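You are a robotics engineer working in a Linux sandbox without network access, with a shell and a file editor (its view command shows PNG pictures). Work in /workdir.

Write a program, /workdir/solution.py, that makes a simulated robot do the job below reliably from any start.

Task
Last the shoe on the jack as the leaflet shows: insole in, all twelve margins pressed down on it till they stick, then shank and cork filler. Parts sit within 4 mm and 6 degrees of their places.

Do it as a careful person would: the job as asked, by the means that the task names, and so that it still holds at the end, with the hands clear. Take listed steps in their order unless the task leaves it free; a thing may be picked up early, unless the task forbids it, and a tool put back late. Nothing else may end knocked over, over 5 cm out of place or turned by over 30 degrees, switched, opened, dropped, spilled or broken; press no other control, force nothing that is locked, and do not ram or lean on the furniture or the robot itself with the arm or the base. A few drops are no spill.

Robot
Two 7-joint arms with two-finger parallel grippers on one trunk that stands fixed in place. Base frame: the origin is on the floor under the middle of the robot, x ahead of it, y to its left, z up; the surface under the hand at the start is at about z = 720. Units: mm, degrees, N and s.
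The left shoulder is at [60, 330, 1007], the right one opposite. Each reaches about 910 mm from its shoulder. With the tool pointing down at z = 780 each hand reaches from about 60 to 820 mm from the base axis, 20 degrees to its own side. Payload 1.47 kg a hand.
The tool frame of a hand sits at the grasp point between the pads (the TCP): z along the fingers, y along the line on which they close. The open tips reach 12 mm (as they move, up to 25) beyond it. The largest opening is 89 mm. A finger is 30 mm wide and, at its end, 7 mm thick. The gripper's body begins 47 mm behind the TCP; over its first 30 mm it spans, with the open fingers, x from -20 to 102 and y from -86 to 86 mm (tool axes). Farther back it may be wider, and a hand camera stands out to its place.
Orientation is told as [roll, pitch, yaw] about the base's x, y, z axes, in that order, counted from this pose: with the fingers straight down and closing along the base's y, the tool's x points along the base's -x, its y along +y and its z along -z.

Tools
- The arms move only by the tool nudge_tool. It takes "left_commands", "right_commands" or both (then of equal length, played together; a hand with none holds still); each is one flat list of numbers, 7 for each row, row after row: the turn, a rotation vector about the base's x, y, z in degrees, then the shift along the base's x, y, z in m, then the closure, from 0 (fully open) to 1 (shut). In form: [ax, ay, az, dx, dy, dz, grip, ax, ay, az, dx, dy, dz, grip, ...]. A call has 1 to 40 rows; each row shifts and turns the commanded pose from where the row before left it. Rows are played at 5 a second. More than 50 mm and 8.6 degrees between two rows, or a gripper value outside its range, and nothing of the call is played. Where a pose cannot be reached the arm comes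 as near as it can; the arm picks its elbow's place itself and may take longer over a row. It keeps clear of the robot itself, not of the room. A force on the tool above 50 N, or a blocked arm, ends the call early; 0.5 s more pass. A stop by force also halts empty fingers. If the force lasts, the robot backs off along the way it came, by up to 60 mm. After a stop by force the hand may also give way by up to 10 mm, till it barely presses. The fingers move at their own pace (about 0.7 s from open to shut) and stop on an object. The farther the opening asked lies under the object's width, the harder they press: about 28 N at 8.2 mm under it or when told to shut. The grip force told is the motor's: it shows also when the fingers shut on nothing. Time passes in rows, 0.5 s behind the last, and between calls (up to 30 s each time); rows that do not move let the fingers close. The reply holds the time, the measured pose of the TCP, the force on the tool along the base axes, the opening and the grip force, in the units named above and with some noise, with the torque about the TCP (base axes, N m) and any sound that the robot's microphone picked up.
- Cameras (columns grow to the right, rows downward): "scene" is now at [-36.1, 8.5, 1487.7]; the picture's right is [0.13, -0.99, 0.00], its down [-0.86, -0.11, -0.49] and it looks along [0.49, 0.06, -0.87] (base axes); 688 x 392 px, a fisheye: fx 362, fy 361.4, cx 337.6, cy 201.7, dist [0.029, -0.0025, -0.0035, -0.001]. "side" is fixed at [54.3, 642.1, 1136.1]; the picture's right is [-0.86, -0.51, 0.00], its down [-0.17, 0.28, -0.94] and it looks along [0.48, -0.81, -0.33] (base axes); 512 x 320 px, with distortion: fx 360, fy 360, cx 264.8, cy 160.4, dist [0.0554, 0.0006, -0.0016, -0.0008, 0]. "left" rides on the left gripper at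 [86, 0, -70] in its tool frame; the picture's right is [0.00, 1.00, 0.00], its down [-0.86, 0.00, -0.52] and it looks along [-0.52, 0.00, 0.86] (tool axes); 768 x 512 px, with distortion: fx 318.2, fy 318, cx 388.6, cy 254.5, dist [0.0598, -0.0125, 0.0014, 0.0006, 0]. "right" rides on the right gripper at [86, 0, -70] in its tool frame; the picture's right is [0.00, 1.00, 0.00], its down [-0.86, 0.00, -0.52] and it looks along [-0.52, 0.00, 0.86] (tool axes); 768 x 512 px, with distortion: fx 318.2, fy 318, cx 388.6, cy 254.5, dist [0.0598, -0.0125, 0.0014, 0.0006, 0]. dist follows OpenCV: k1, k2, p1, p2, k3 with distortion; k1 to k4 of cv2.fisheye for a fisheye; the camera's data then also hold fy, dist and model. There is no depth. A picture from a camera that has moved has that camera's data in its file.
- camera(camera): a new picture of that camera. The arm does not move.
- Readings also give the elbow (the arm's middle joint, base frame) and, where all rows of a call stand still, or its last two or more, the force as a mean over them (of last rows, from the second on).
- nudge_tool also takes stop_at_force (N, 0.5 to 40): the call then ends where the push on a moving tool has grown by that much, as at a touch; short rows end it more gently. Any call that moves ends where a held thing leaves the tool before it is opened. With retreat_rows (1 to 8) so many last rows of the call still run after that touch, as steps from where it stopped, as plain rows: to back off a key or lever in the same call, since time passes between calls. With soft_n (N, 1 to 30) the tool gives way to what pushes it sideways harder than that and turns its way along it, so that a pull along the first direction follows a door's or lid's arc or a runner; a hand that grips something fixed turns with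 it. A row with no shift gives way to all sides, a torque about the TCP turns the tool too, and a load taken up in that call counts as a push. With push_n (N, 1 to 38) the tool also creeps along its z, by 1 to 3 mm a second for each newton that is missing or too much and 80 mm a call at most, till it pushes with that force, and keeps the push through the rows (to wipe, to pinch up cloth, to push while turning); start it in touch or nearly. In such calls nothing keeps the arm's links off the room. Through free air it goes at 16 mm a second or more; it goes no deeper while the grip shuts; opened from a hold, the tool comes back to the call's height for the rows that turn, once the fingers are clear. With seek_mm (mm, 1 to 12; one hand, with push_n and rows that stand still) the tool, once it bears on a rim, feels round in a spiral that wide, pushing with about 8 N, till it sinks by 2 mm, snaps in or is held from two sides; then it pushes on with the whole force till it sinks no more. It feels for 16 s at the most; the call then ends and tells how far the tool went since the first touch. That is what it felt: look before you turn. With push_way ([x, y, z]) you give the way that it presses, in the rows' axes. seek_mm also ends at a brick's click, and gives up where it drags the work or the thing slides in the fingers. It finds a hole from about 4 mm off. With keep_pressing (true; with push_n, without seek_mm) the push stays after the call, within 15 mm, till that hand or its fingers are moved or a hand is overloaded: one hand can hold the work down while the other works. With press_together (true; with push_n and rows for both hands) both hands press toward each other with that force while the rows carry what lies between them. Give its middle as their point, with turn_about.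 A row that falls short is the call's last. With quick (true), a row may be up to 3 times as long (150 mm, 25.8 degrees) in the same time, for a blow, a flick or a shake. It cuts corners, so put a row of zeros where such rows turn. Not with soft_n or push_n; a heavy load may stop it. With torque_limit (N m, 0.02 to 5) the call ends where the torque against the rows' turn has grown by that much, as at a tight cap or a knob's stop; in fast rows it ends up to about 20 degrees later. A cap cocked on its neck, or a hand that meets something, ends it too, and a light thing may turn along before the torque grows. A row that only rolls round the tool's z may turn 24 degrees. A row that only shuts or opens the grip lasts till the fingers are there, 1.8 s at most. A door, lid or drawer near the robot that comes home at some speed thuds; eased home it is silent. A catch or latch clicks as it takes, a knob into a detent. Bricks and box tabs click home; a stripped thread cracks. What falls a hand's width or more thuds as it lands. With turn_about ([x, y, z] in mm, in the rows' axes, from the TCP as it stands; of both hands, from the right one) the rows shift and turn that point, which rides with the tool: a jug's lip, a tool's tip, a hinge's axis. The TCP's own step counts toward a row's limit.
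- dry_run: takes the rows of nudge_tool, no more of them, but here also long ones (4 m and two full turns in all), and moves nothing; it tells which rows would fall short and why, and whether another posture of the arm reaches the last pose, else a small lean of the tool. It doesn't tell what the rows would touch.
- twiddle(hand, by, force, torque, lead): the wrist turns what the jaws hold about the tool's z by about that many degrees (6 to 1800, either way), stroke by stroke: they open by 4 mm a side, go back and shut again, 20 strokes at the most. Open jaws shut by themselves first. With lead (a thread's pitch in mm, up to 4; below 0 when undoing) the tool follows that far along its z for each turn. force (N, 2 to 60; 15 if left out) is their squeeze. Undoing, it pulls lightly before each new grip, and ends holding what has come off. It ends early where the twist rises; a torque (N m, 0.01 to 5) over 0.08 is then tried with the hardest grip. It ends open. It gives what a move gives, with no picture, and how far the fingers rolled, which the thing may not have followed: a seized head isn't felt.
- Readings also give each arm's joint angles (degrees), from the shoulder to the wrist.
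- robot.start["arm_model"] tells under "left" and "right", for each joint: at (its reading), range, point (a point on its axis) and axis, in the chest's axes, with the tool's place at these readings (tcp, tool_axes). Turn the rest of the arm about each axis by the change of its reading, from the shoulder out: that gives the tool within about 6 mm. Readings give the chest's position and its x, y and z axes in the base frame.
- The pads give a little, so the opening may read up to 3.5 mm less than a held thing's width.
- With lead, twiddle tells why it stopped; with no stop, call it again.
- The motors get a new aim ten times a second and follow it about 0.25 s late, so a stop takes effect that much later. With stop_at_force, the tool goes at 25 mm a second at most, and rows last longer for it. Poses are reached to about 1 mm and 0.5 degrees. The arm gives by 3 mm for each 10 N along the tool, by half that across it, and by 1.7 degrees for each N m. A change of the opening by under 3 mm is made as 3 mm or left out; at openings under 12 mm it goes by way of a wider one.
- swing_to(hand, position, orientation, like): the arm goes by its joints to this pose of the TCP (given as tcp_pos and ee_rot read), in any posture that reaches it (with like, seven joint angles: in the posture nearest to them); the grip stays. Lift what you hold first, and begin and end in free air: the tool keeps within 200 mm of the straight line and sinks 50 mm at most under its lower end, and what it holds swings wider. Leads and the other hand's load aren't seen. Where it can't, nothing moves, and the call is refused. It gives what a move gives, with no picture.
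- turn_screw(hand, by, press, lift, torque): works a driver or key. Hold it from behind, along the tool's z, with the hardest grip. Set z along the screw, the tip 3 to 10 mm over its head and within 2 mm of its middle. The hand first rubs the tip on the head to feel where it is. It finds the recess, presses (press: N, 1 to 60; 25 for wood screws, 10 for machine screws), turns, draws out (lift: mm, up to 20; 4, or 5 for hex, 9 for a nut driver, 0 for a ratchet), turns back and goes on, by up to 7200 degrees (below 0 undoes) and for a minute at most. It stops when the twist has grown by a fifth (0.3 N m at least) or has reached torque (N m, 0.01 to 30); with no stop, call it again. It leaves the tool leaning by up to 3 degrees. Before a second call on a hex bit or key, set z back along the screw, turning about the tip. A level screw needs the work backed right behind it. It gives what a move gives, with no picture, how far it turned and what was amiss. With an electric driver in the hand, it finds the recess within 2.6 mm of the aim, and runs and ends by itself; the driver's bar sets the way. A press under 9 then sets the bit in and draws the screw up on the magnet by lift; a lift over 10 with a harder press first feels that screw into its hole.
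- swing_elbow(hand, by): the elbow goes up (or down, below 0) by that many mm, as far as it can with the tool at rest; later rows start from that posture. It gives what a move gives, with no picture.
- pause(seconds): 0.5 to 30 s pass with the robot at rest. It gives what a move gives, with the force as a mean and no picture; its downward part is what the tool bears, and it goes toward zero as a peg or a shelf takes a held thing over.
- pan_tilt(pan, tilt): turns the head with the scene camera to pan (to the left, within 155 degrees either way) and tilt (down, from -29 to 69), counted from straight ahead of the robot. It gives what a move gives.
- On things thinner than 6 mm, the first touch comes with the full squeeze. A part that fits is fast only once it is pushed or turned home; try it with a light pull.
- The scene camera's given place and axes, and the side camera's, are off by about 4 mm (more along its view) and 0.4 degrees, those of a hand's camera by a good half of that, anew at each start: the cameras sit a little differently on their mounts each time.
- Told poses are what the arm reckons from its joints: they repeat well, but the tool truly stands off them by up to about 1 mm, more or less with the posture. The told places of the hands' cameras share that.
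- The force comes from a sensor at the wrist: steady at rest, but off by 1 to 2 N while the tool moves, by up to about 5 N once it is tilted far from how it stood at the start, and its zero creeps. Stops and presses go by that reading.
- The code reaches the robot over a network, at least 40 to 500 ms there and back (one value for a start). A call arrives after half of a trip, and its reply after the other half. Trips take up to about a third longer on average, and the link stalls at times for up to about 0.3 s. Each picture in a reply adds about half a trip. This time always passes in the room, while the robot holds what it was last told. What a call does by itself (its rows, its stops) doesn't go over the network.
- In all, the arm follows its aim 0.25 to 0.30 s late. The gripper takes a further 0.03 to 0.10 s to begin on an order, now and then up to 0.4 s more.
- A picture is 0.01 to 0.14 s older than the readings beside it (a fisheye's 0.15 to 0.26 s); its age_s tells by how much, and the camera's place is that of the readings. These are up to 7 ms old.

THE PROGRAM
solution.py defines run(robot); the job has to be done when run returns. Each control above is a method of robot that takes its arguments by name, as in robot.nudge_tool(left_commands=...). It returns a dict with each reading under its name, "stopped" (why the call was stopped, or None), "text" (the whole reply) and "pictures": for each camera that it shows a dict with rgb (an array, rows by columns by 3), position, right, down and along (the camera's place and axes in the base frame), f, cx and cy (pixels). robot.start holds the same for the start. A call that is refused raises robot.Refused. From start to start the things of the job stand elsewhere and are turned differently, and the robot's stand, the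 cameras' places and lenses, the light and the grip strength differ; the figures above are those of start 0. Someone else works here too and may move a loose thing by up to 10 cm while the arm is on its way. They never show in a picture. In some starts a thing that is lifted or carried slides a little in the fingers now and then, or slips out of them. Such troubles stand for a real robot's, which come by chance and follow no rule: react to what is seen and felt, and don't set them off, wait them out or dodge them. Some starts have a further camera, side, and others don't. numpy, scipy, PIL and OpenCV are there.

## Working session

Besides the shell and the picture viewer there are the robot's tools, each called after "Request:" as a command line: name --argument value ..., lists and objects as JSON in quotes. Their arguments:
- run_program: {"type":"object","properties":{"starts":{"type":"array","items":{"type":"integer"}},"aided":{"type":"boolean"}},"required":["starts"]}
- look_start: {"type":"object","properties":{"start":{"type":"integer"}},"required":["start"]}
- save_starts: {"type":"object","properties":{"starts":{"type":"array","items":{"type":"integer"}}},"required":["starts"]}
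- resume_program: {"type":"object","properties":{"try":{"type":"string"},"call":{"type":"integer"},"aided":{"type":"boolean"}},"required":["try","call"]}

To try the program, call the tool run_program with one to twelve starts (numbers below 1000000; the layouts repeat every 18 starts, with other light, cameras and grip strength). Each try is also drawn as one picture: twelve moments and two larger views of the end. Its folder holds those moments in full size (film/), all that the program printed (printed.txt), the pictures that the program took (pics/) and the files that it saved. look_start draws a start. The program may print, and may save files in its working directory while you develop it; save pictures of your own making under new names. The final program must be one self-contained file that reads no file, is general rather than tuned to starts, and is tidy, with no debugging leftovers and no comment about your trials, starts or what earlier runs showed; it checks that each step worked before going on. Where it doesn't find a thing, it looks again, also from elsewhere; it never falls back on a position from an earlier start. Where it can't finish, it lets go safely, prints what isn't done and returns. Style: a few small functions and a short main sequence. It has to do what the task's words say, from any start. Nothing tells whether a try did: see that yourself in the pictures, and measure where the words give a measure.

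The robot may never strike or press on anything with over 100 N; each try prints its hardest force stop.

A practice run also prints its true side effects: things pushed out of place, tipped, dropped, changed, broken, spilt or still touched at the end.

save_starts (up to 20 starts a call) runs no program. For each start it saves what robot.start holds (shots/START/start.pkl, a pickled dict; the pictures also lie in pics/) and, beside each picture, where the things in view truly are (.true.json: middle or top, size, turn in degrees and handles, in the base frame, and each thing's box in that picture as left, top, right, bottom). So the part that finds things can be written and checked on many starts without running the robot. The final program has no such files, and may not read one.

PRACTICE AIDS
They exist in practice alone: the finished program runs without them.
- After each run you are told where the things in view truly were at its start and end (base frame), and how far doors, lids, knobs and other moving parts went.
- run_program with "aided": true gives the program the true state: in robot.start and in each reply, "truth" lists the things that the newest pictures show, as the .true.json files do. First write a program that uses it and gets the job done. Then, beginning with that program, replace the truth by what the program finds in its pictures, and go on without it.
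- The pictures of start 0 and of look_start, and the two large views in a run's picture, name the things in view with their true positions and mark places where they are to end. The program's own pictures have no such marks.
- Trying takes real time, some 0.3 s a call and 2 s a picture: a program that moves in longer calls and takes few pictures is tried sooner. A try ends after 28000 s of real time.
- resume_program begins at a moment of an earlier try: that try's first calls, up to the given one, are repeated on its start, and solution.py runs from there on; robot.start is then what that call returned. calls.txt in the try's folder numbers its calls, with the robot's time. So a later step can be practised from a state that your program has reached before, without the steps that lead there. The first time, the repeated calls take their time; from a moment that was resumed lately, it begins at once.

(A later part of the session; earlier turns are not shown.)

```bash
cd /workdir && cat > tab.py <<'E'
import json,glob,numpy as np,pickle
def truth(i):
    T={}
    for f in glob.glob(f'shots/{i}/pics/*.true.json'):
        for t in json.load(open(f))['things']: T[t['name']]=t
    return T
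if __name__=='__main__':
  for i in range(12,18):
    T=truth(i)
    s=pickle.load(open(f'shots/{i}/start.pkl','rb'))
    h=np.array(T['jack shoe heel back margin']['pivot']);ax=T['jack shoe heel back margin']['axis']
    print(i,'heel',h,ax,*[(n[:6],T[n]['centre'],T[n]['yaw']) for n in ['riveted insole board','wooden shank','cork filler'] if n in T],len(T), list(s['pictures']))
  print(truth(2)['filler rest'],truth(2)['wooden shank'],truth(2)['cork filler'])
  for k,v in truth(7).items(): print(k,v)
E
python3 tab.py
cat > solution.py <<'E'
import numpy as np, pickle
from scipy.spatial.transform import Rotation as Rot
def run(robot):
    s=robot.start
    print([k for k in s], [m for m in dir(robot) if not m.startswith('_')])
    st={h:(np.array(s[h+'_tcp_pos']),Rot.from_euler('xyz',s[h+'_ee_rot'],degrees=True)) for h in('left','right')}
    def go(h,p,rpy,g=0):
        p0,R0=st[h];R1=Rot.from_euler('xyz',rpy,degrees=True)
        rv=(R1*R0.inv()).as_rotvec(degrees=True);d=np.array(p)-p0
        n=int(max(1,np.ceil(np.linalg.norm(d)/40),np.ceil(np.linalg.norm(rv)/8)))
        r=robot.nudge_tool(**{h+'_commands':(list(rv/n)+list(d/n/1000)+[g])*n})
        st[h]=(np.array(p),R1)
        print(r['text'],list(r['pictures']))
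        return r
    go('left',[400,350,1030],[0,0,0])
    r=robot.camera(camera='scene')
    go('right',[560,-30,1030],[0,-20,0])
    r=robot.camera(camera='right')
    go('right',[660,-30,980],[0,-20,0])
    r=robot.camera(camera='right')
    go('right',[660,-110,950],[0,-20,0])
    r=robot.camera(camera='right')
    go('right',[660,60,950],[0,-20,0])
    r=robot.camera(camera='right')
    go('right',[480,-25,980],[0,0,0])
    r=robot.camera(camera='right')
    go('right',[480,-25,980],[0,31,0])
    r=robot.camera(camera='right')
E
```

```text
12 heel [456.   4. 837.] [-0.71, -0.71, 0.0] ('rivete', [586.0, 17.0, 754.0], -38.0) ('wooden', [361.0, -118.0, 752.0], -22.0) ('cork f', [497.0, -174.0, 752.0], -22.0) 16 ['scene', 'right', 'left', 'side']
13 heel [270. -25. 837.] [0.0, -1.0, 0.0] ('rivete', [372.0, 64.0, 754.0], -3.0) ('wooden', [262.0, -201.0, 752.0], -6.0) ('cork f', [408.0, -217.0, 752.0], -6.0) 16 ['scene', 'right', 'left', 'side']
14 heel [320. -75. 837.] [0.0, -1.0, 0.0] ('rivete', [457.0, 43.0, 754.0], -7.0) ('wooden', [365.0, -178.0, 752.0], -26.0) ('cork f', [497.0, -244.0, 752.0], -26.0) 16 ['scene', 'right', 'left', 'side']
15 heel [320. -75. 837.] [0.0, -1.0, 0.0] ('rivete', [417.0, 132.0, 754.0], 7.0) ('wooden', [397.0, -172.0, 752.0], -16.0) ('cork f', [538.0, -214.0, 752.0], -16.0) 16 ['scene', 'right', 'left', 'side']
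16 heel [370. -25. 837.] [0.0, -1.0, 0.0] ('rivete', [516.0, 160.0, 754.0], 16.0) ('wooden', [429.0, -146.0, 752.0], -24.0) ('cork f', [563.0, -206.0, 752.0], -24.0) 16 ['scene', 'right', 'left', 'side']
17 heel [ 320. -125.  837.] [0.0, -1.0, 0.0] ('rivete', [445.0, 53.0, 754.0], -6.0) ('wooden', [330.0, -318.0, 752.0], 14.0) ('cork f', [473.0, -283.0, 752.0], 14.0) 16 ['scene', 'right', 'left', 'side']
{'name': 'filler rest', 'centre': [389.0, -188.0, 735.0], 'size': [260.0, 50.0, 30.0], 'yaw': 0.0, 'tilt': 0, 'foot_top_z': [720.0, 750.0], 'box': [148, 3, 249, 229]} {'name': 'wooden shank', 'centre': [309.0, -188.0, 752.0], 'size': [100.0, 16.0, 4.0], 'yaw': 0.0, 'tilt': 0, 'foot_top_z': [750.0, 754.0], 'box': [159, 1, 208, 112]} {'name': 'cork filler', 'centre': [456.0, -189.0, 752.0], 'size': [98.0, 48.0, 4.0], 'yaw': 0.0, 'tilt': 0, 'foot_top_z': [750.0, 754.0], 'box': [195, 154, 241, 225]}
riveted insole board {'name': 'riveted insole board', 'centre': [731.0, 107.0, 754.0], 'size': [282.0, 87.0, 8.0], 'yaw': -30.0, 'tilt': 0, 'foot_top_z': [750.0, 757.0], 'box': [339, 281, 427, 382]}
wooden shank {'name': 'wooden shank', 'centre': [475.0, -101.0, 752.0], 'size': [100.0, 16.0, 4.0], 'yaw': -16.0, 'tilt': 0, 'foot_top_z': [750.0, 754.0], 'box': [226, 179, 241, 242]}
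cork filler {'name': 'cork filler', 'centre': [616.0, -143.0, 752.0], 'size': [98.0, 48.0, 4.0], 'yaw': -16.0, 'tilt': 0, 'foot_top_z': [750.0, 754.0], 'box': [214, 263, 245, 311]}
jack shoe heel back margin {'name': 'jack shoe heel back margin', 'centre': [524.0, 77.0, 847.0], 'handles': [[524.0, 77.0, 844.0]], 'moves': 'turns', 'axis': [-0.71, -0.71, 0.0], 'pivot': [526.0, 74.0, 837.0], 'now': 102.0, 'shut_open': [0.0, 102.0], 'box': [339, 267, 360, 286]}
jack shoe outer heel corner margin {'name': 'jack shoe outer heel corner margin', 'centre': [515.0, 43.0, 847.0], 'handles': [[515.0, 43.0, 844.0]], 'moves': 'turns', 'axis': [0.29, -0.96, 0.0], 'pivot': [519.0, 44.0, 837.0], 'now': 102.0, 'shut_open': [0.0, 102.0], 'box': [311, 266, 337, 277]}
jack shoe inner heel corner margin {'name': 'jack shoe inner heel corner margin', 'centre': [558.0, 86.0, 847.0], 'handles': [[558.0, 86.0, 845.0]], 'moves': 'turns', 'axis': [-0.95, 0.3, 0.0], 'pivot': [557.0, 82.0, 837.0], 'now': 102.0, 'shut_open': [0.0, 102.0], 'box': [352, 284, 363, 309]}
jack shoe outer ball margin {'name': 'jack shoe outer ball margin', 'centre': [629.0, -98.0, 848.0], 'handles': [[630.0, -98.0, 844.0]], 'moves': 'turns', 'axis': [0.71, -0.7, 0.0], 'pivot': [632.0, -95.0, 837.0], 'now': 102.0, 'shut_open': [0.0, 102.0]}
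jack shoe outer waist margin {'name': 'jack shoe outer waist margin', 'centre': [585.0, -41.0, 847.0], 'handles': [[584.0, -41.0, 847.0]], 'moves': 'turns', 'axis': [0.61, -0.79, 0.0], 'pivot': [588.0, -39.0, 837.0], 'now': 102.0, 'shut_open': [0.0, 102.0], 'box': [262, 297, 293, 319]}
jack shoe outer quarter margin {'name': 'jack shoe outer quarter margin', 'centre': [543.0, 7.0, 846.0], 'handles': [[542.0, 7.0, 844.0]], 'moves': 'turns', 'axis': [0.7, -0.71, 0.0], 'pivot': [545.0, 10.0, 837.0], 'now': 102.0, 'shut_open': [0.0, 102.0], 'box': [283, 274, 317, 302]}
jack shoe inner quarter margin {'name': 'jack shoe inner quarter margin', 'centre': [593.0, 57.0, 847.0], 'handles': [[593.0, 57.0, 844.0]], 'moves': 'turns', 'axis': [-0.65, 0.76, 0.0], 'pivot': [590.0, 55.0, 837.0], 'now': 102.0, 'shut_open': [0.0, 102.0], 'box': [324, 299, 356, 330]}
jack shoe outer toe margin {'name': 'jack shoe outer toe margin', 'centre': [684.0, -130.0, 847.0], 'handles': [[684.0, -130.0, 844.0]], 'moves': 'turns', 'axis': [0.94, -0.33, 0.0], 'pivot': [685.0, -127.0, 837.0], 'now': 102.0, 'shut_open': [0.0, 102.0]}
filler rest {'name': 'filler rest', 'centre': [552.0, -124.0, 735.0], 'size': [260.0, 50.0, 30.0], 'yaw': -16.0, 'tilt': 0, 'foot_top_z': [720.0, 750.0], 'box': [214, 169, 260, 313]}
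jack shoe toe tip margin {'name': 'jack shoe toe tip margin', 'centre': [732.0, -128.0, 846.0], 'handles': [[733.0, -128.0, 844.0]], 'moves': 'turns', 'axis': [0.71, 0.71, 0.0], 'pivot': [730.0, -125.0, 837.0], 'now': 102.0, 'shut_open': [0.0, 102.0]}
jack shoe inner waist margin {'name': 'jack shoe inner waist margin', 'centre': [637.0, 10.0, 848.0], 'handles': [[637.0, 11.0, 850.0]], 'moves': 'turns', 'axis': [-0.75, 0.66, 0.0], 'pivot': [634.0, 8.0, 837.0], 'now': 102.0, 'shut_open': [0.0, 102.0], 'box': [294, 317, 327, 355]}
jack shoe inner ball margin {'name': 'jack shoe inner ball margin', 'centre': [696.0, -29.0, 849.0], 'handles': [[696.0, -28.0, 844.0]], 'moves': 'turns', 'axis': [-0.82, 0.57, 0.0], 'pivot': [694.0, -32.0, 837.0], 'now': 102.0, 'shut_open': [0.0, 102.0], 'box': [278, 351, 301, 384]}
jack shoe inner toe margin {'name': 'jack shoe inner toe margin', 'centre': [735.0, -79.0, 847.0], 'handles': [[735.0, -79.0, 844.0]], 'moves': 'turns', 'axis': [-0.38, 0.92, 0.0], 'pivot': [732.0, -80.0, 837.0], 'now': 102.0, 'shut_open': [0.0, 102.0], 'box': [271, 372, 278, 384]}
```

Request:
run_program --starts '[0]' --aided true

```text
start 0: the program ran to its end; ended at 18 s after 14 calls; force stops 0; side effects: none; picture: runs/002_start0/film.png
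truly, at the start (base frame, mm): riveted insole board middle [416.0, 131.0, 754.0], turned -17.0 degrees; wooden shank middle [392.0, -185.0, 752.0], turned 19.0 degrees; cork filler middle [531.0, -137.0, 752.0], turned 19.0 degrees; jack shoe inner waist margin middle [443.0, 8.0, 848.0], turned to 102.0 degrees (shut 0.0, open 102.0); jack shoe inner ball margin middle [512.0, 22.0, 849.0], turned to 102.0 degrees (shut 0.0, open 102.0); jack shoe inner quarter margin middle [379.0, 9.0, 847.0], turned to 102.0 degrees (shut 0.0, open 102.0); jack shoe inner heel corner margin middle [334.0, 6.0, 847.0], turned to 102.0 degrees (shut 0.0, open 102.0); jack shoe inner toe margin middle [575.0, 14.0, 847.0], turned to 102.0 degrees (shut 0.0, open 102.0); jack shoe heel back margin middle [316.0, -25.0, 847.0], turned to 102.0 degrees (shut 0.0, open 102.0); jack shoe outer waist margin middle [443.0, -65.0, 847.0], turned to 102.0 degrees (shut 0.0, open 102.0); jack shoe outer quarter margin middle [378.0, -61.0, 846.0], turned to 102.0 degrees (shut 0.0, open 102.0); jack shoe outer heel corner margin middle [334.0, -55.0, 847.0], turned to 102.0 degrees (shut 0.0, open 102.0); insole rest middle [416.0, 131.0, 735.0], turned -17.0 degrees; jack shoe outer ball margin middle [514.0, -74.0, 848.0], turned to 102.0 degrees (shut 0.0, open 102.0); jack shoe toe tip margin middle [608.0, -22.0, 846.0], turned to 102.0 degrees (shut 0.0, open 102.0); jack shoe outer toe margin middle [575.0, -58.0, 847.0], turned to 102.0 degrees (shut 0.0, open 102.0)
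truly, at the end (base frame, mm): riveted insole board middle [416.0, 131.0, 754.0], turned -17.0 degrees; wooden shank middle [392.0, -185.0, 752.0], turned 19.0 degrees; cork filler middle [531.0, -137.0, 752.0], turned 19.0 degrees; jack shoe inner waist margin middle [443.0, 8.0, 848.0], turned to 102.0 degrees (shut 0.0, open 102.0); jack shoe inner ball margin middle [512.0, 22.0, 849.0], turned to 102.0 degrees (shut 0.0, open 102.0); jack shoe outer waist margin middle [443.0, -65.0, 847.0], turned to 102.0 degrees (shut 0.0, open 102.0); jack shoe outer ball margin middle [514.0, -74.0, 848.0], turned to 102.0 degrees (shut 0.0, open 102.0); jack shoe outer toe margin middle [575.0, -58.0, 847.0], turned to 102.0 degrees (shut 0.0, open 102.0); jack shoe inner toe margin middle [575.0, 14.0, 847.0], turned to 102.0 degrees (shut 0.0, open 102.0); jack shoe inner quarter margin middle [379.0, 9.0, 847.0], turned to 102.0 degrees (shut 0.0, open 102.0); jack shoe outer quarter margin middle [378.0, -61.0, 846.0], turned to 102.0 degrees (shut 0.0, open 102.0); jack shoe toe tip margin middle [608.0, -22.0, 846.0], turned to 102.0 degrees (shut 0.0, open 102.0); jack shoe outer heel corner margin middle [334.0, -55.0, 847.0], turned to 102.0 degrees (shut 0.0, open 102.0); jack shoe inner heel corner margin middle [334.0, 6.0, 847.0], turned to 102.0 degrees (shut 0.0, open 102.0); jack shoe heel back margin middle [316.0, -25.0, 847.0], turned to 102.0 degrees (shut 0.0, open 102.0); filler rest middle [468.0, -159.0, 735.0], turned 19.0 degrees
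truly, parts that move: jack shoe inner waist margin turns from 0 (shut) to 102 (open) degrees: 102 at the start, 102 to 102 on the way, 102 at the end; jack shoe inner ball margin turns from 0 (shut) to 102 (open) degrees: 102 at the start, 102 to 102 on the way, 102 at the end; jack shoe inner quarter margin turns from 0 (shut) to 102 (open) degrees: 102 at the start, 102 to 102 on the way, 102 at the end; jack shoe inner heel corner margin turns from 0 (shut) to 102 (open) degrees: 102 at the start, 102 to 102 on the way, 102 at the end; jack shoe inner toe margin turns from 0 (shut) to 102 (open) degrees: 102 at the start, 102 to 102 on the way, 102 at the end; jack shoe heel back margin turns from 0 (shut) to 102 (open) degrees: 102 at the start, 102 to 102 on the way, 102 at the end; jack shoe outer waist margin turns from 0 (shut) to 102 (open) degrees: 102 at the start, 102 to 102 on the way, 102 at the end; jack shoe outer quarter margin turns from 0 (shut) to 102 (open) degrees: 102 at the start, 102 to 102 on the way, 102 at the end
 tool's z of: [360.0, -10.0]
chest position: [0.0, 0.0, 1007.0]
chest axes: [[1.0, 0.0, 0.0], [0.0, 1.0, 0.0], [0.0, 0.0, 1.0]]
head pan, tilt: [7.3, 60.7] []
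t: 12.4
left_tcp_pos: [399.5, 349.6, 1029.7]
left_ee_rot: [0.1, 0.0, 0.1]
left_wrist_force: [0.1, 0.0, 0.0]
left_moment: [0.01, 0.01, 0.0]
left_gripper_width: 88.7
left_finger_force: 0.2
left_joint angles: [56.1, -41.8, -44.0, 130.7, -27.9, 82.9, -155.9]
left_elbow: [-3.1, 489.1, 1251.0]
right_tcp_pos: [660.4, 60.0, 950.0]
right_ee_rot: [-0.2, -20.0, 0.0]
right_wrist_force: [-0.1, -0.2, -0.1]
right_moment: [0.03, -0.03, 0.01]
right_gripper_width: 88.7
right_finger_force: 0.1
right_joint angles: [59.0, 44.1, -36.2, 69.9, 15.6, 55.7, -152.0]
right_elbow: [207.0, -145.2, 1188.0]
right joints allow a turn about the tool's z of: [340.0, -30.0]
chest position: [0.0, 0.0, 1007.0]
chest axes: [[1.0, 0.0, 0.0], [0.0, 1.0, 0.0], [0.0, 0.0, 1.0]]
head pan, tilt: [7.3, 60.7] []
t: 14.9
left_tcp_pos: [399.5, 349.6, 1029.7]
left_ee_rot: [0.0, 0.0, 0.1]
left_wrist_force: [-0.1, -0.2, 0.0]
left_moment: [0.03, -0.01, 0.0]
left_gripper_width: 88.7
left_finger_force: 0.0
left_joint angles: [56.1, -41.7, -44.1, 130.7, -27.9, 82.9, -155.9]
left_elbow: [-3.1, 489.1, 1251.0]
right_tcp_pos: [479.8, -24.6, 979.7]
right_ee_rot: [0.2, -0.3, 0.2]
right_wrist_force: [-0.2, 0.0, 0.3]
right_moment: [0.02, -0.02, 0.0]
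right_gripper_width: 88.7
right_finger_force: 0.1
right_joint angles: [74.2, 11.4, -41.5, 104.1, 8.1, 67.2, -150.1]
right_elbow: [120.0, -247.1, 1286.0]
right joints allow a turn about the tool's z of: [360.0, -20.0]
chest position: [0.0, 0.0, 1007.0]
chest axes: [[1.0, -0.0001, 0.0], [0.0001, 1.0, 0.0], [0.0, 0.0, 1.0]]
head pan, tilt: [7.3, 60.7] []
t: 17.1
left_tcp_pos: [399.5, 349.7, 1029.7]
left_ee_rot: [0.1, 0.0, 0.1]
left_wrist_force: [-0.3, -0.1, 0.1]
left_moment: [0.03, -0.06, 0.0]
left_gripper_width: 88.7
left_finger_force: 0.0
left_joint angles: [56.1, -41.7, -44.1, 130.7, -27.9, 82.9, -155.9]
left_elbow: [-3.1, 489.1, 1251.0]
right_tcp_pos: [479.9, -25.0, 980.0]
right_ee_rot: [0.1, 31.0, 0.0]
right_wrist_force: [-0.6, -0.3, -0.2]
right_moment: [0.03, -0.06, -0.03]
right_gripper_width: 88.7
right_finger_force: 0.0
right_joint angles: [49.1, 38.0, -33.2, 66.5, 30.1, 110.3, -160.5]
right_elbow: [223.2, -186.0, 1211.1]
right joints allow a turn about the tool's z of: [350.0, -20.0]
chest position: [0.0, 0.0, 1007.0]
chest axes: [[1.0, 0.0, 0.0], [0.0, 1.0, 0.0], [0.0, 0.0, 1.0]]
head pan, tilt: [7.3, 60.7] []
```

```bash
cd /workdir && ls -R runs/002_start0 | head -80; cat runs/002_start0/calls.txt | cut -c1-150; head -c 900 runs/002_start0/printed.txt
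```

```text
runs/002_start0:
calls.txt
film
film.png
pics
printed.txt
solution.py

runs/002_start0/film:
00_0s.png
01_0s.png
02_2s.png
03_2s.png
04_2s.png
05_8s.png
06_8s.png
07_13s.png
08_13s.png
09_13s.png
10_18s.png
11_18s.png

runs/002_start0/pics:
000_left.json
000_left.png
000_right.json
000_right.png
000_scene.json
000_scene.png
000_side.json
000_side.png
002_scene.json
002_scene.png
004_right.json
004_right.png
007_right.json
007_right.png
009_right.json
009_right.png
011_right.json
011_right.png
014_right.json
014_right.png
016_right.json
016_right.png
1 2.1 s nudge_tool
2 2.4 s camera
3 4.9 s nudge_tool
4 5.2 s camera
5 7.6 s nudge_tool
6 7.8 s camera
7 10.2 s nudge_tool
8 10.5 s camera
9 12.4 s nudge_tool
10 12.6 s camera
11 14.9 s nudge_tool
12 15.2 s camera
13 17.1 s nudge_tool
14 17.4 s camera
['stopped', 'text', 't', 'left_tcp_pos', 'left_ee_rot', 'left_wrist_force', 'left_moment', 'left_gripper_width', 'left_finger_force', 'left_joint angles', 'left_elbow', 'right_tcp_pos', 'right_ee_rot', 'right_wrist_force', 'right_moment', 'right_gripper_width', 'right_finger_force', 'right_joint angles', 'right_elbow', 'chest position', 'chest axes', 'head pan, tilt', 'truth', 'pictures', 'arm_model'] ['Refused', 'start']
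t: 2.1
left_tcp_pos: [399.7, 349.9, 1029.9]
left_ee_rot: [0.0, 0.0, 0.2]
left_wrist_force: [0.0, 0.0, -0.1]
left_moment: [0.02, 0.0, -0.01]
left_gripper_width: 88.7
left_finger_force: 0.1
left_joint angles: [56.1, -41.8, -44.1, 130.6, -27.8, 82.9, -155.9]
left_elbow: [-3.1, 489.1, 1251.0]
right_tcp_pos: [410.8, -291.1, 1030.0]
right_ee_rot: [0.0, 0.0, 0.2]
right_wrist_force: [-0.1, 0.1, -0.3]
right_moment: [-0.01, -0.02, 0.0]
right_gripper_width: 88.7
right_finger_force
```

```bash
cd /workdir && python3 -c "
import cv2,numpy as np
P='runs/002_start0/pics/'
ims=[cv2.imread(P+f) for f in ['004_right.png','007_right.png','009_right.png','011_right.png']]
ims=[cv2.rotate(i,cv2.ROTATE_180) for i in ims]
cv2.imwrite('/tmp/a.png',np.vstack([np.hstack(ims[:2]),np.hstack(ims[2:])]))
ims=[cv2.imread(P+f) for f in ['014_right.png','016_right.png']]
ims=[cv2.rotate(i,cv2.ROTATE_180) for i in ims]
cv2.imwrite('/tmp/b.png',np.hstack(ims))
"
```

```text
(no output)
```

View /tmp/a.png

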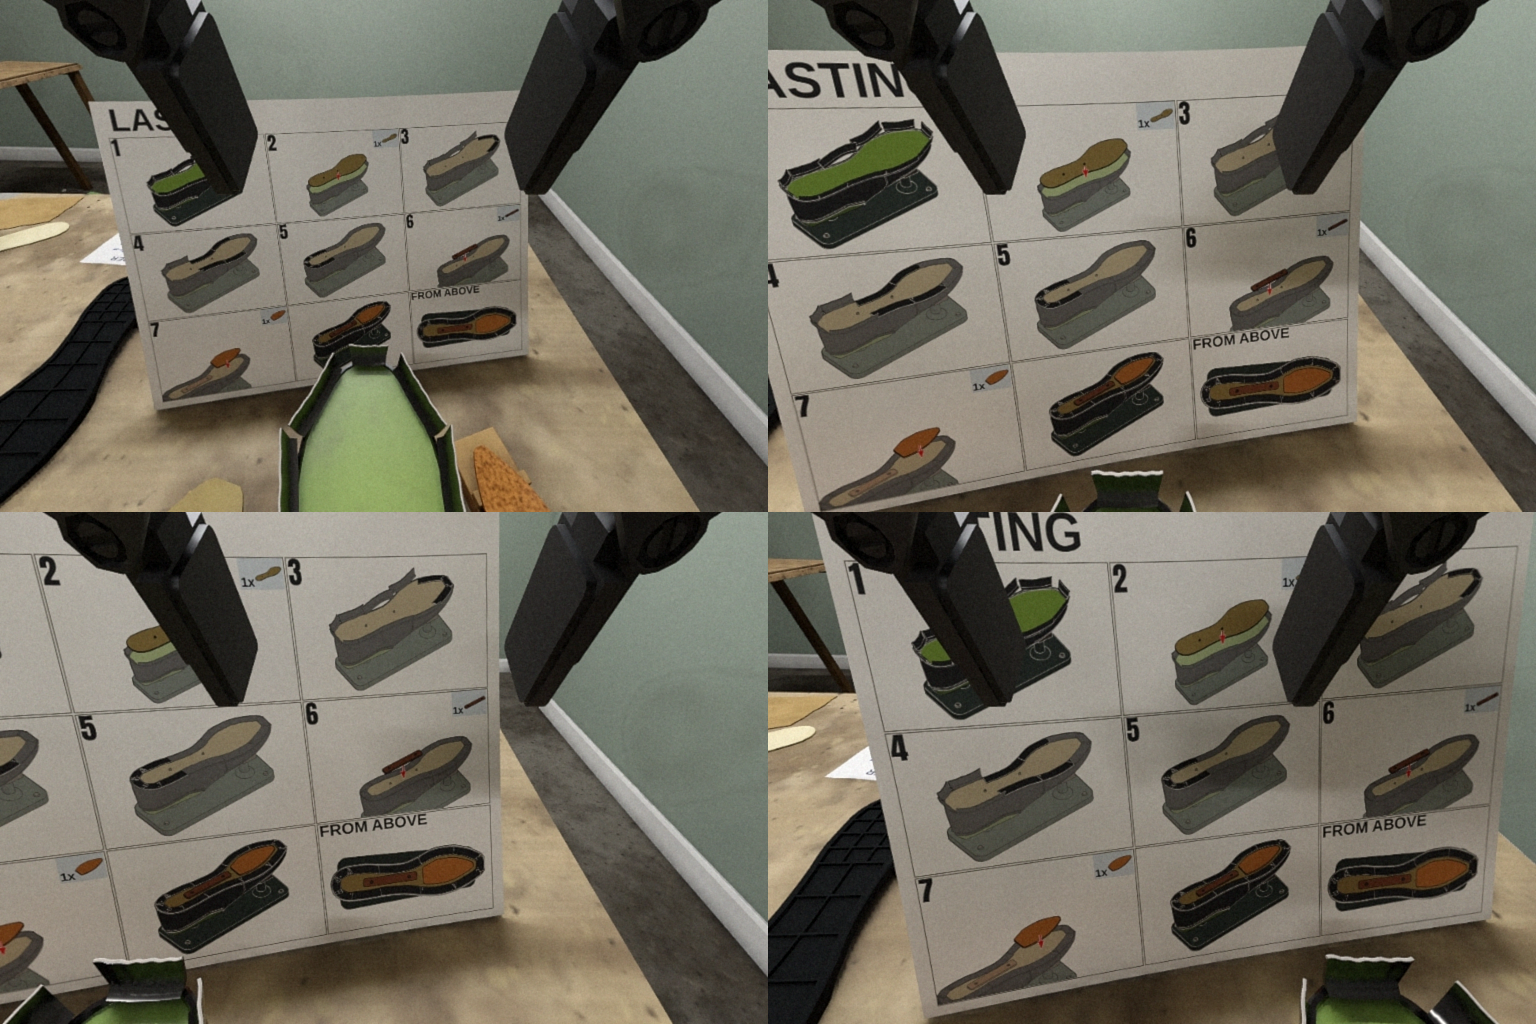

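View /tmp/b.png

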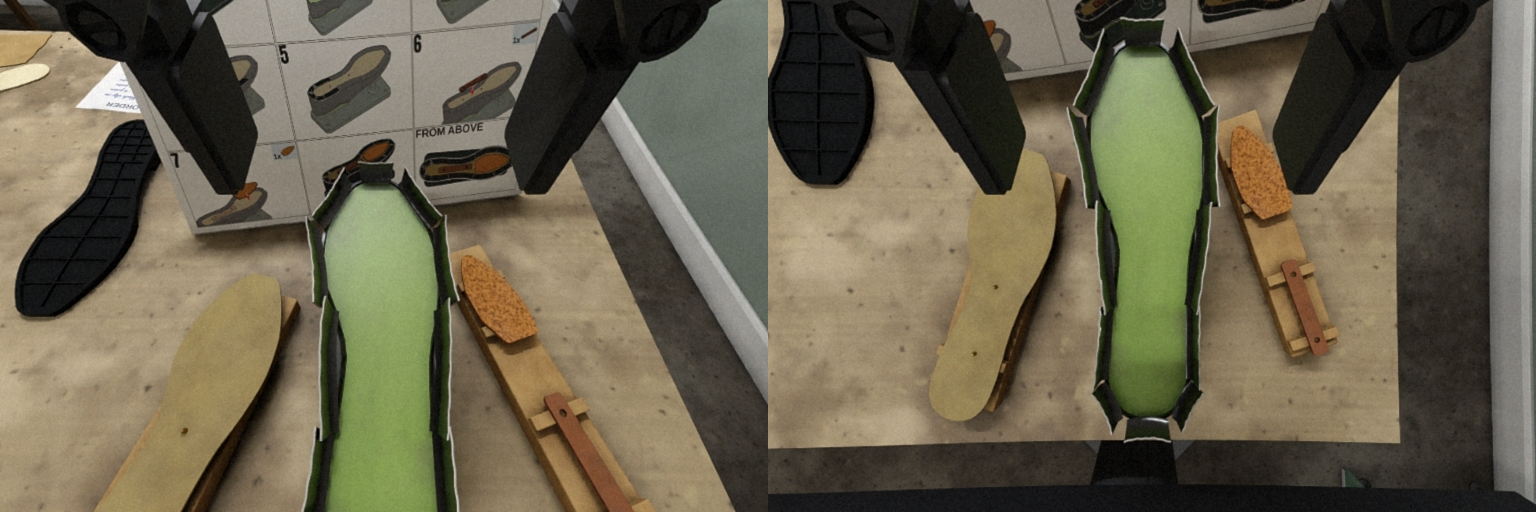

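```bash
cd /workdir && python3 -c "
import cv2,numpy as np
P='runs/002_start0/pics/'
a=cv2.rotate(cv2.imread(P+'009_right.png'),cv2.ROTATE_180)
b=cv2.rotate(cv2.imread(P+'011_right.png'),cv2.ROTATE_180)
def cr(i,x,y,w=200,h=140):
    c=cv2.resize(i[y:y+h,x:x+w],None,fx=3.6,fy=3.6,interpolation=cv2.INTER_CUBIC)
    return (255*(c/255.)**0.6).astype(np.uint8)
cv2.imwrite('/tmp/a.png',np.vstack([np.hstack([cr(a,290,50),cr(b,150,215)]),np.hstack([cr(a,100,195),cr(a,305,285)])]))
"
```

```text
(no output)
```

View /tmp/a.png

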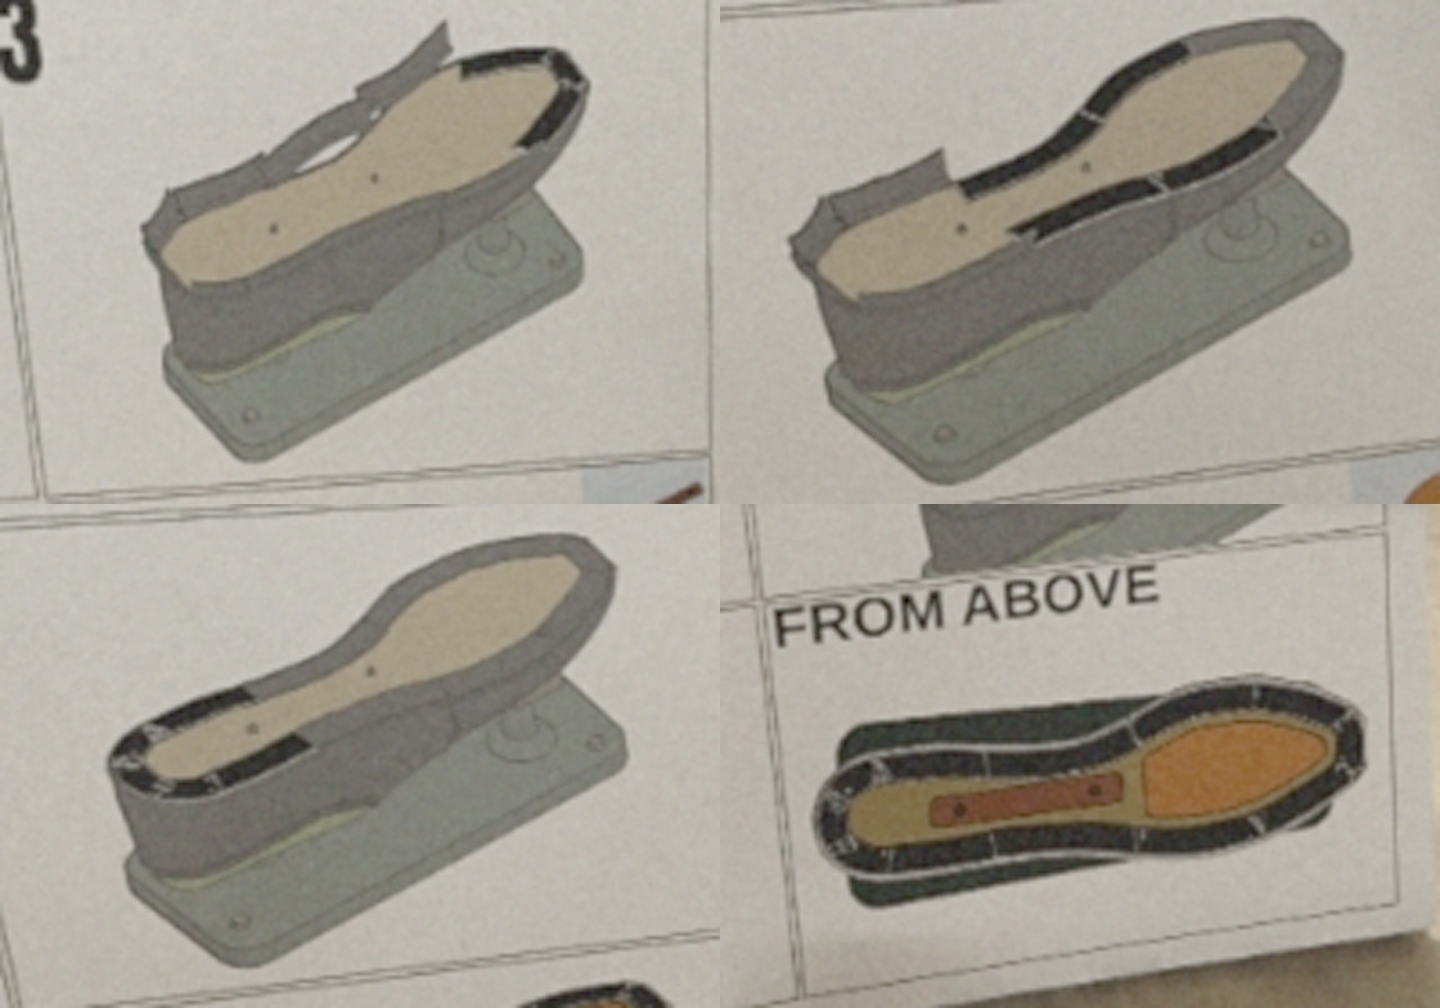

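View /workdir/runs/002_start0/film.png

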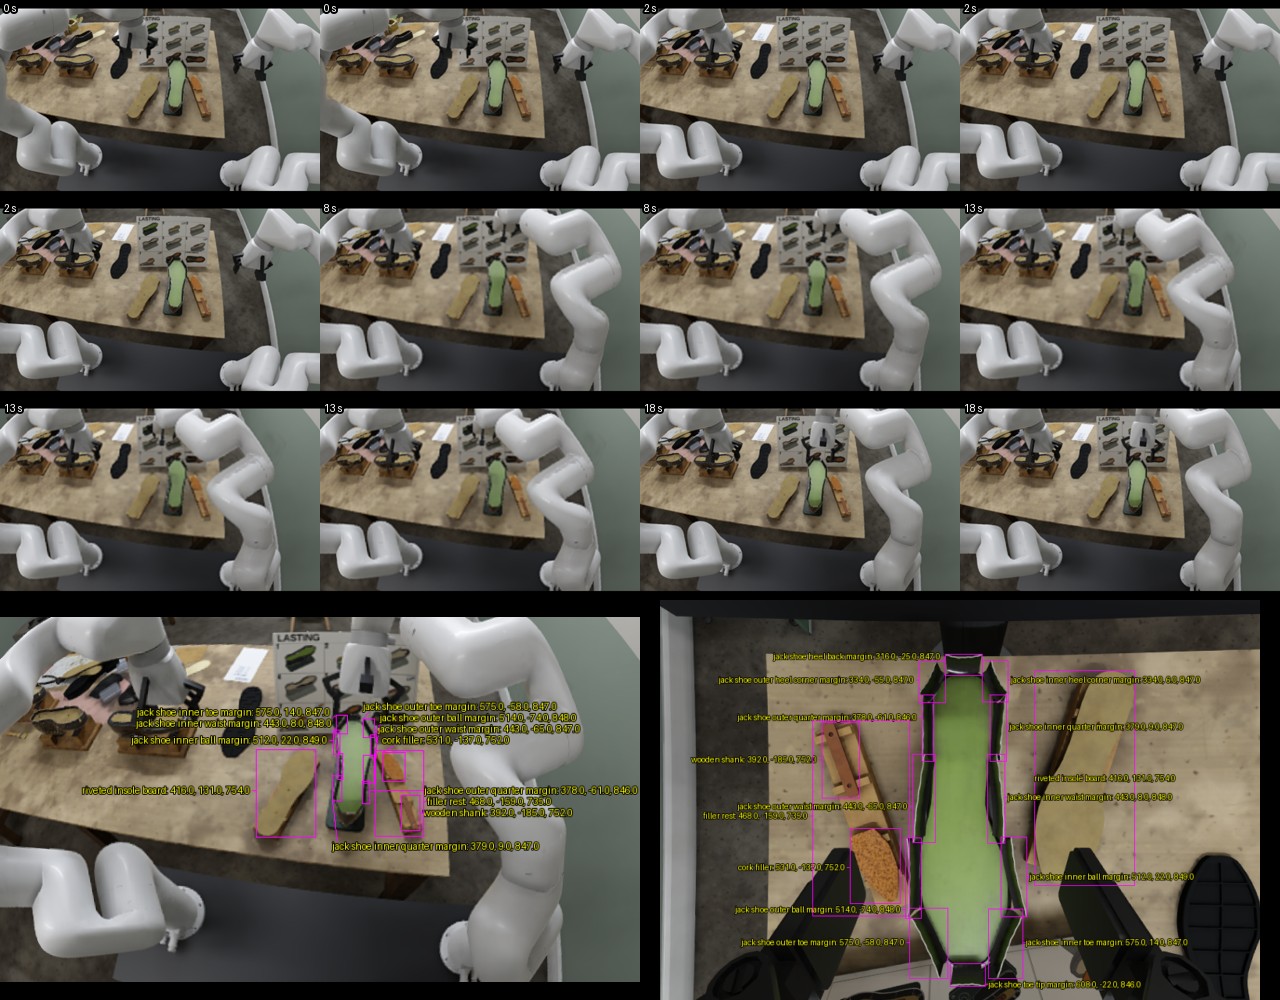

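```bash
cd /workdir && mkdir -p dev && cat > dev/lib0.py <<'E'
import numpy as np, pickle, json
from scipy.spatial.transform import Rotation as Rot
class B:
    def __init__(s,robot):
        s.r=robot; s.last=robot.start
        s.st={h:(np.array(robot.start[h+'_tcp_pos'],float),Rot.from_euler('xyz',robot.start[h+'_ee_rot'],degrees=True)) for h in('left','right')}
        s.g={h:float(np.clip(1-robot.start[h+'_gripper_width']/88.7,0,1)) for h in('left','right')}
    def show(s,h,tag=''):
        r=s.last
        print(tag,'t',r['t'],r[h+'_tcp_pos'],r[h+'_ee_rot'],'F',r[h+'_wrist_force'],'M',r[h+'_moment'],'w',r[h+'_gripper_width'],r[h+'_finger_force'],r['stopped'] or '',[l for l in r['text'].split('\n') if not l.startswith(('t:','left','right','chest','head'))] or '')
    def sync(s,h):
        s.st[h]=(np.array(s.last[h+'_tcp_pos'],float),Rot.from_euler('xyz',s.last[h+'_ee_rot'],degrees=True))
    def go(s,h,p=None,rpy=None,g=None,step=40,hold=0,quiet=True,**kw):
        p0,R0=s.st[h];R1=R0 if rpy is None else (rpy if isinstance(rpy,Rot) else Rot.from_euler('xyz',rpy,degrees=True))
        p=p0 if p is None else np.array(p,float)
        if g is not None: s.g[h]=g
        rv=(R1*R0.inv()).as_rotvec(degrees=True);d=np.array(p)-p0
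        n=int(max(1,np.ceil(np.linalg.norm(d)/step),np.ceil(np.linalg.norm(rv)/8)))
        s.last=s.r.nudge_tool(**{h+'_commands':[float(x) for x in (list(rv/n)+list(d/n/1000)+[s.g[h]])*n+[0,0,0,0,0,0,s.g[h]]*hold]},**kw)
        s.st[h]=(np.array(p),R1)
        if s.last['stopped']: s.sync(h)
        if not quiet or s.last['stopped']: s.show(h)
        return s.last
    def cam(s,c):
        s.last=s.r.camera(camera=c); return s.last['pictures'][c]
E
cat > dev/mk.sh <<'E'
#!/bin/bash
cat /workdir/dev/lib0.py - > /workdir/solution.py
E
chmod +x dev/mk.sh
dev/mk.sh <<'E'
def run(robot):
    b=B(robot)
    b.go('left',[400,380,1030],[0,0,0])
    h='right'
    for p,o in [([500,-25,900],[0,31,0]),([400,-25,890],[0,31,0]),([600,-25,890],[0,31,0]),([500,-75,900],[0,31,0]),([500,25,900],[0,31,0]),
                ([450,-140,880],[30,0,0]),([380,-25,900],[0,0,0]),([300,-25,900],[0,0,0]),([300,-25,1000],[0,0,0])]:
        b.go(h,p,o); b.cam(h)
    b.go(h,[500,-170,950],[0,31,0])
    for p,o in [([490,-165,860],[0,31,0]),([420,-190,800],[0,31,0]),([560,-160,820],[0,31,0]),([380,-200,800],[0,0,0]),([300,-230,790],[0,0,19]),([480,-175,800],[0,0,19])]:
        b.go(h,p,o); b.cam(h)
    b.go(h,[400,-300,1000],[0,0,0])
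    h='left'
    b.go(h,[450,130,950],[0,31,0])
    for p,o in [([450,130,860],[0,31,0]),([370,155,810],[0,31,0]),([530,120,820],[0,31,0]),([400,140,810],[0,0,-17]),([280,180,800],[0,0,-17]),([400,230,830],[-40,0,0])]:
        b.go(h,p,o); b.cam(h)
    b.go(h,[400,300,1000],[0,0,0])
    for g in [0.2,0.4,0.6,0.8,0.9,1.0]:
        b.go(h,g=g,quiet=False); b.cam(h); b.cam('side')
E
```

```text
(no output)
```

Request:
run_program --starts '[0]' --aided true

```text
start 0: the program ran to its end; ended at 76 s after 65 calls; force stops 0; side effects: none; picture: runs/003_start0/film.png
truly, at the start (base frame, mm): riveted insole board middle [416.0, 131.0, 754.0], turned -17.0 degrees; wooden shank middle [392.0, -185.0, 752.0], turned 19.0 degrees; cork filler middle [531.0, -137.0, 752.0], turned 19.0 degrees; jack shoe inner waist margin middle [443.0, 8.0, 848.0], turned to 102.0 degrees (shut 0.0, open 102.0); jack shoe inner ball margin middle [512.0, 22.0, 849.0], turned to 102.0 degrees (shut 0.0, open 102.0); jack shoe inner quarter margin middle [379.0, 9.0, 847.0], turned to 102.0 degrees (shut 0.0, open 102.0); jack shoe inner heel corner margin middle [334.0, 6.0, 847.0], turned to 102.0 degrees (shut 0.0, open 102.0); jack shoe inner toe margin middle [575.0, 14.0, 847.0], turned to 102.0 degrees (shut 0.0, open 102.0); jack shoe heel back margin middle [316.0, -25.0, 847.0], turned to 102.0 degrees (shut 0.0, open 102.0); jack shoe outer waist margin middle [443.0, -65.0, 847.0], turned to 102.0 degrees (shut 0.0, open 102.0); jack shoe outer quarter margin middle [378.0, -61.0, 846.0], turned to 102.0 degrees (shut 0.0, open 102.0); jack shoe outer heel corner margin middle [334.0, -55.0, 847.0], turned to 102.0 degrees (shut 0.0, open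 102.0); insole rest middle [416.0, 131.0, 735.0], turned -17.0 degrees; jack shoe outer ball margin middle [514.0, -74.0, 848.0], turned to 102.0 degrees (shut 0.0, open 102.0); jack shoe toe tip margin middle [608.0, -22.0, 846.0], turned to 102.0 degrees (shut 0.0, open 102.0); jack shoe outer toe margin middle [575.0, -58.0, 847.0], turned to 102.0 degrees (shut 0.0, open 102.0)
truly, at the end (base frame, mm): riveted insole board middle [416.0, 131.0, 754.0], turned -17.0 degrees; wooden shank middle [392.0, -185.0, 752.0], turned 19.0 degrees; cork filler middle [531.0, -137.0, 752.0], turned 19.0 degrees; jack shoe outer quarter margin middle [378.0, -61.0, 846.0], turned to 102.0 degrees (shut 0.0, open 102.0); jack shoe outer heel corner margin middle [334.0, -55.0, 847.0], turned to 102.0 degrees (shut 0.0, open 102.0); jack shoe outer waist margin middle [443.0, -65.0, 847.0], turned to 102.0 degrees (shut 0.0, open 102.0); jack shoe outer ball margin middle [514.0, -74.0, 848.0], turned to 102.0 degrees (shut 0.0, open 102.0); insole rest middle [416.0, 131.0, 735.0], turned -17.0 degrees; jack shoe heel back margin middle [316.0, -25.0, 847.0], turned to 102.0 degrees (shut 0.0, open 102.0); filler rest middle [468.0, -159.0, 735.0], turned 19.0 degrees; jack shoe inner quarter margin middle [379.0, 9.0, 847.0], turned to 102.0 degrees (shut 0.0, open 102.0); jack shoe inner waist margin middle [443.0, 8.0, 848.0], turned to 102.0 degrees (shut 0.0, open 102.0); jack shoe inner ball margin middle [512.0, 22.0, 849.0], turned to 102.0 degrees (shut 0.0, open 102.0); jack shoe inner heel corner margin middle [334.0, 6.0, 847.0], turned to 102.0 degrees (shut 0.0, open 102.0); jack shoe outer toe margin middle [575.0, -58.0, 847.0], turned to 102.0 degrees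 (shut 0.0, open 102.0); jack shoe inner toe margin middle [575.0, 14.0, 847.0], turned to 102.0 degrees (shut 0.0, open 102.0)
truly, parts that move: jack shoe inner waist margin turns from 0 (shut) to 102 (open) degrees: 102 at the start, 102 to 102 on the way, 102 at the end; jack shoe inner ball margin turns from 0 (shut) to 102 (open) degrees: 102 at the start, 102 to 102 on the way, 102 at the end; jack shoe inner quarter margin turns from 0 (shut) to 102 (open) degrees: 102 at the start, 102 to 102 on the way, 102 at the end; jack shoe inner heel corner margin turns from 0 (shut) to 102 (open) degrees: 102 at the start, 102 to 102 on the way, 102 at the end; jack shoe inner toe margin turns from 0 (shut) to 102 (open) degrees: 102 at the start, 102 to 102 on the way, 102 at the end; jack shoe heel back margin turns from 0 (shut) to 102 (open) degrees: 102 at the start, 102 to 102 on the way, 102 at the end; jack shoe outer waist margin turns from 0 (shut) to 102 (open) degrees: 102 at the start, 102 to 102 on the way, 102 at the end; jack shoe outer quarter margin turns from 0 (shut) to 102 (open) degrees: 102 at the start, 102 to 102 on the way, 102 at the end
 t 65.0 [399.6, 299.8, 1000.3] [0.2, 0.0, 0.0] F [0.0, -0.1, -0.3] M [0.02, 0.0, 0.0] w 70.9 0.0  
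 t 67.0 [399.6, 299.7, 1000.3] [0.2, 0.0, 0.0] F [0.0, -0.1, -0.2] M [0.02, 0.0, 0.0] w 52.8 0.0  
 t 69.0 [399.6, 299.8, 1000.3] [0.2, 0.0, 0.0] F [0.0, -0.1, -0.1] M [0.02, -0.01, 0.0] w 35.9 0.1  
 t 71.0 [399.6, 299.8, 1000.3] [0.2, 0.0, 0.0] F [0.0, 0.0, -0.3] M [-0.01, -0.01, 0.01] w 18.1 0.1  
 t 73.0 [399.6, 299.7, 1000.3] [0.2, 0.0, 0.0] F [0.1, -0.2, -0.1] M [0.03, 0.01, 0.01] w 8.0 0.1  
 t 74.9 [399.6, 299.7, 1000.3] [0.2, 0.0, 0.0] F [0.1, -0.1, -0.1] M [0.03, 0.01, 0.01] w 0.0 22.4
```

```bash
cd /workdir && ls runs/003_start0/pics | grep png | tr '\n' ' '; cat > dev/mont.py <<'E'
import cv2,numpy as np,sys
def mont(files,out='/tmp/a.png',cols=2,rot=True,scale=1,gamma=0.75):
    ims=[]
    for f in files:
        i=cv2.imread(f) if isinstance(f,str) else f
        if rot and isinstance(f,str) and ('left' in f or 'right' in f): i=cv2.rotate(i,cv2.ROTATE_180)
        i=(255*(i/255.)**gamma).astype(np.uint8)
        if scale!=1: i=cv2.resize(i,None,fx=scale,fy=scale,interpolation=cv2.INTER_AREA if scale<1 else cv2.INTER_CUBIC)
        if isinstance(f,str): cv2.putText(i,f.split('/')[-1][:-4],(3,14),0,0.5,(0,255,255),1)
        ims.append(i)
    H=max(i.shape[0] for i in ims);W=max(i.shape[1] for i in ims)
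    ims=[np.pad(i,((0,H-i.shape[0]),(0,W-i.shape[1]),(0,0))) for i in ims]
    while len(ims)%cols: ims.append(np.zeros_like(ims[0]))
    cv2.imwrite(out,np.vstack([np.hstack(ims[k:k+cols]) for k in range(0,len(ims),cols)]))
if __name__=='__main__':
    mont(sys.argv[4:],sys.argv[1],int(sys.argv[2]),scale=float(sys.argv[3]))
E
F=($(ls runs/003_start0/pics/*right.png)); python3 dev/mont.py /tmp/a.png 2 1 ${F[1]} ${F[2]} ${F[3]} ${F[6]};  python3 dev/mont.py /tmp/b.png 2 1 ${F[11]} ${F[12]} ${F[14]} ${F[15]}
```

```text
000_left.png 000_right.png 000_scene.png 000_side.png 004_right.png 006_right.png 009_right.png 011_right.png 013_right.png 016_right.png 018_right.png 020_right.png 023_right.png 026_right.png 029_right.png 031_right.png 034_right.png 036_right.png 039_right.png 044_left.png 046_left.png 049_left.png 051_left.png 053_left.png 056_left.png 059_left.png 060_side.png 063_left.png 064_side.png 066_left.png 067_side.png 069_left.png 070_side.png 073_left.png 074_side.png 076_left.png 077_side.png 
```

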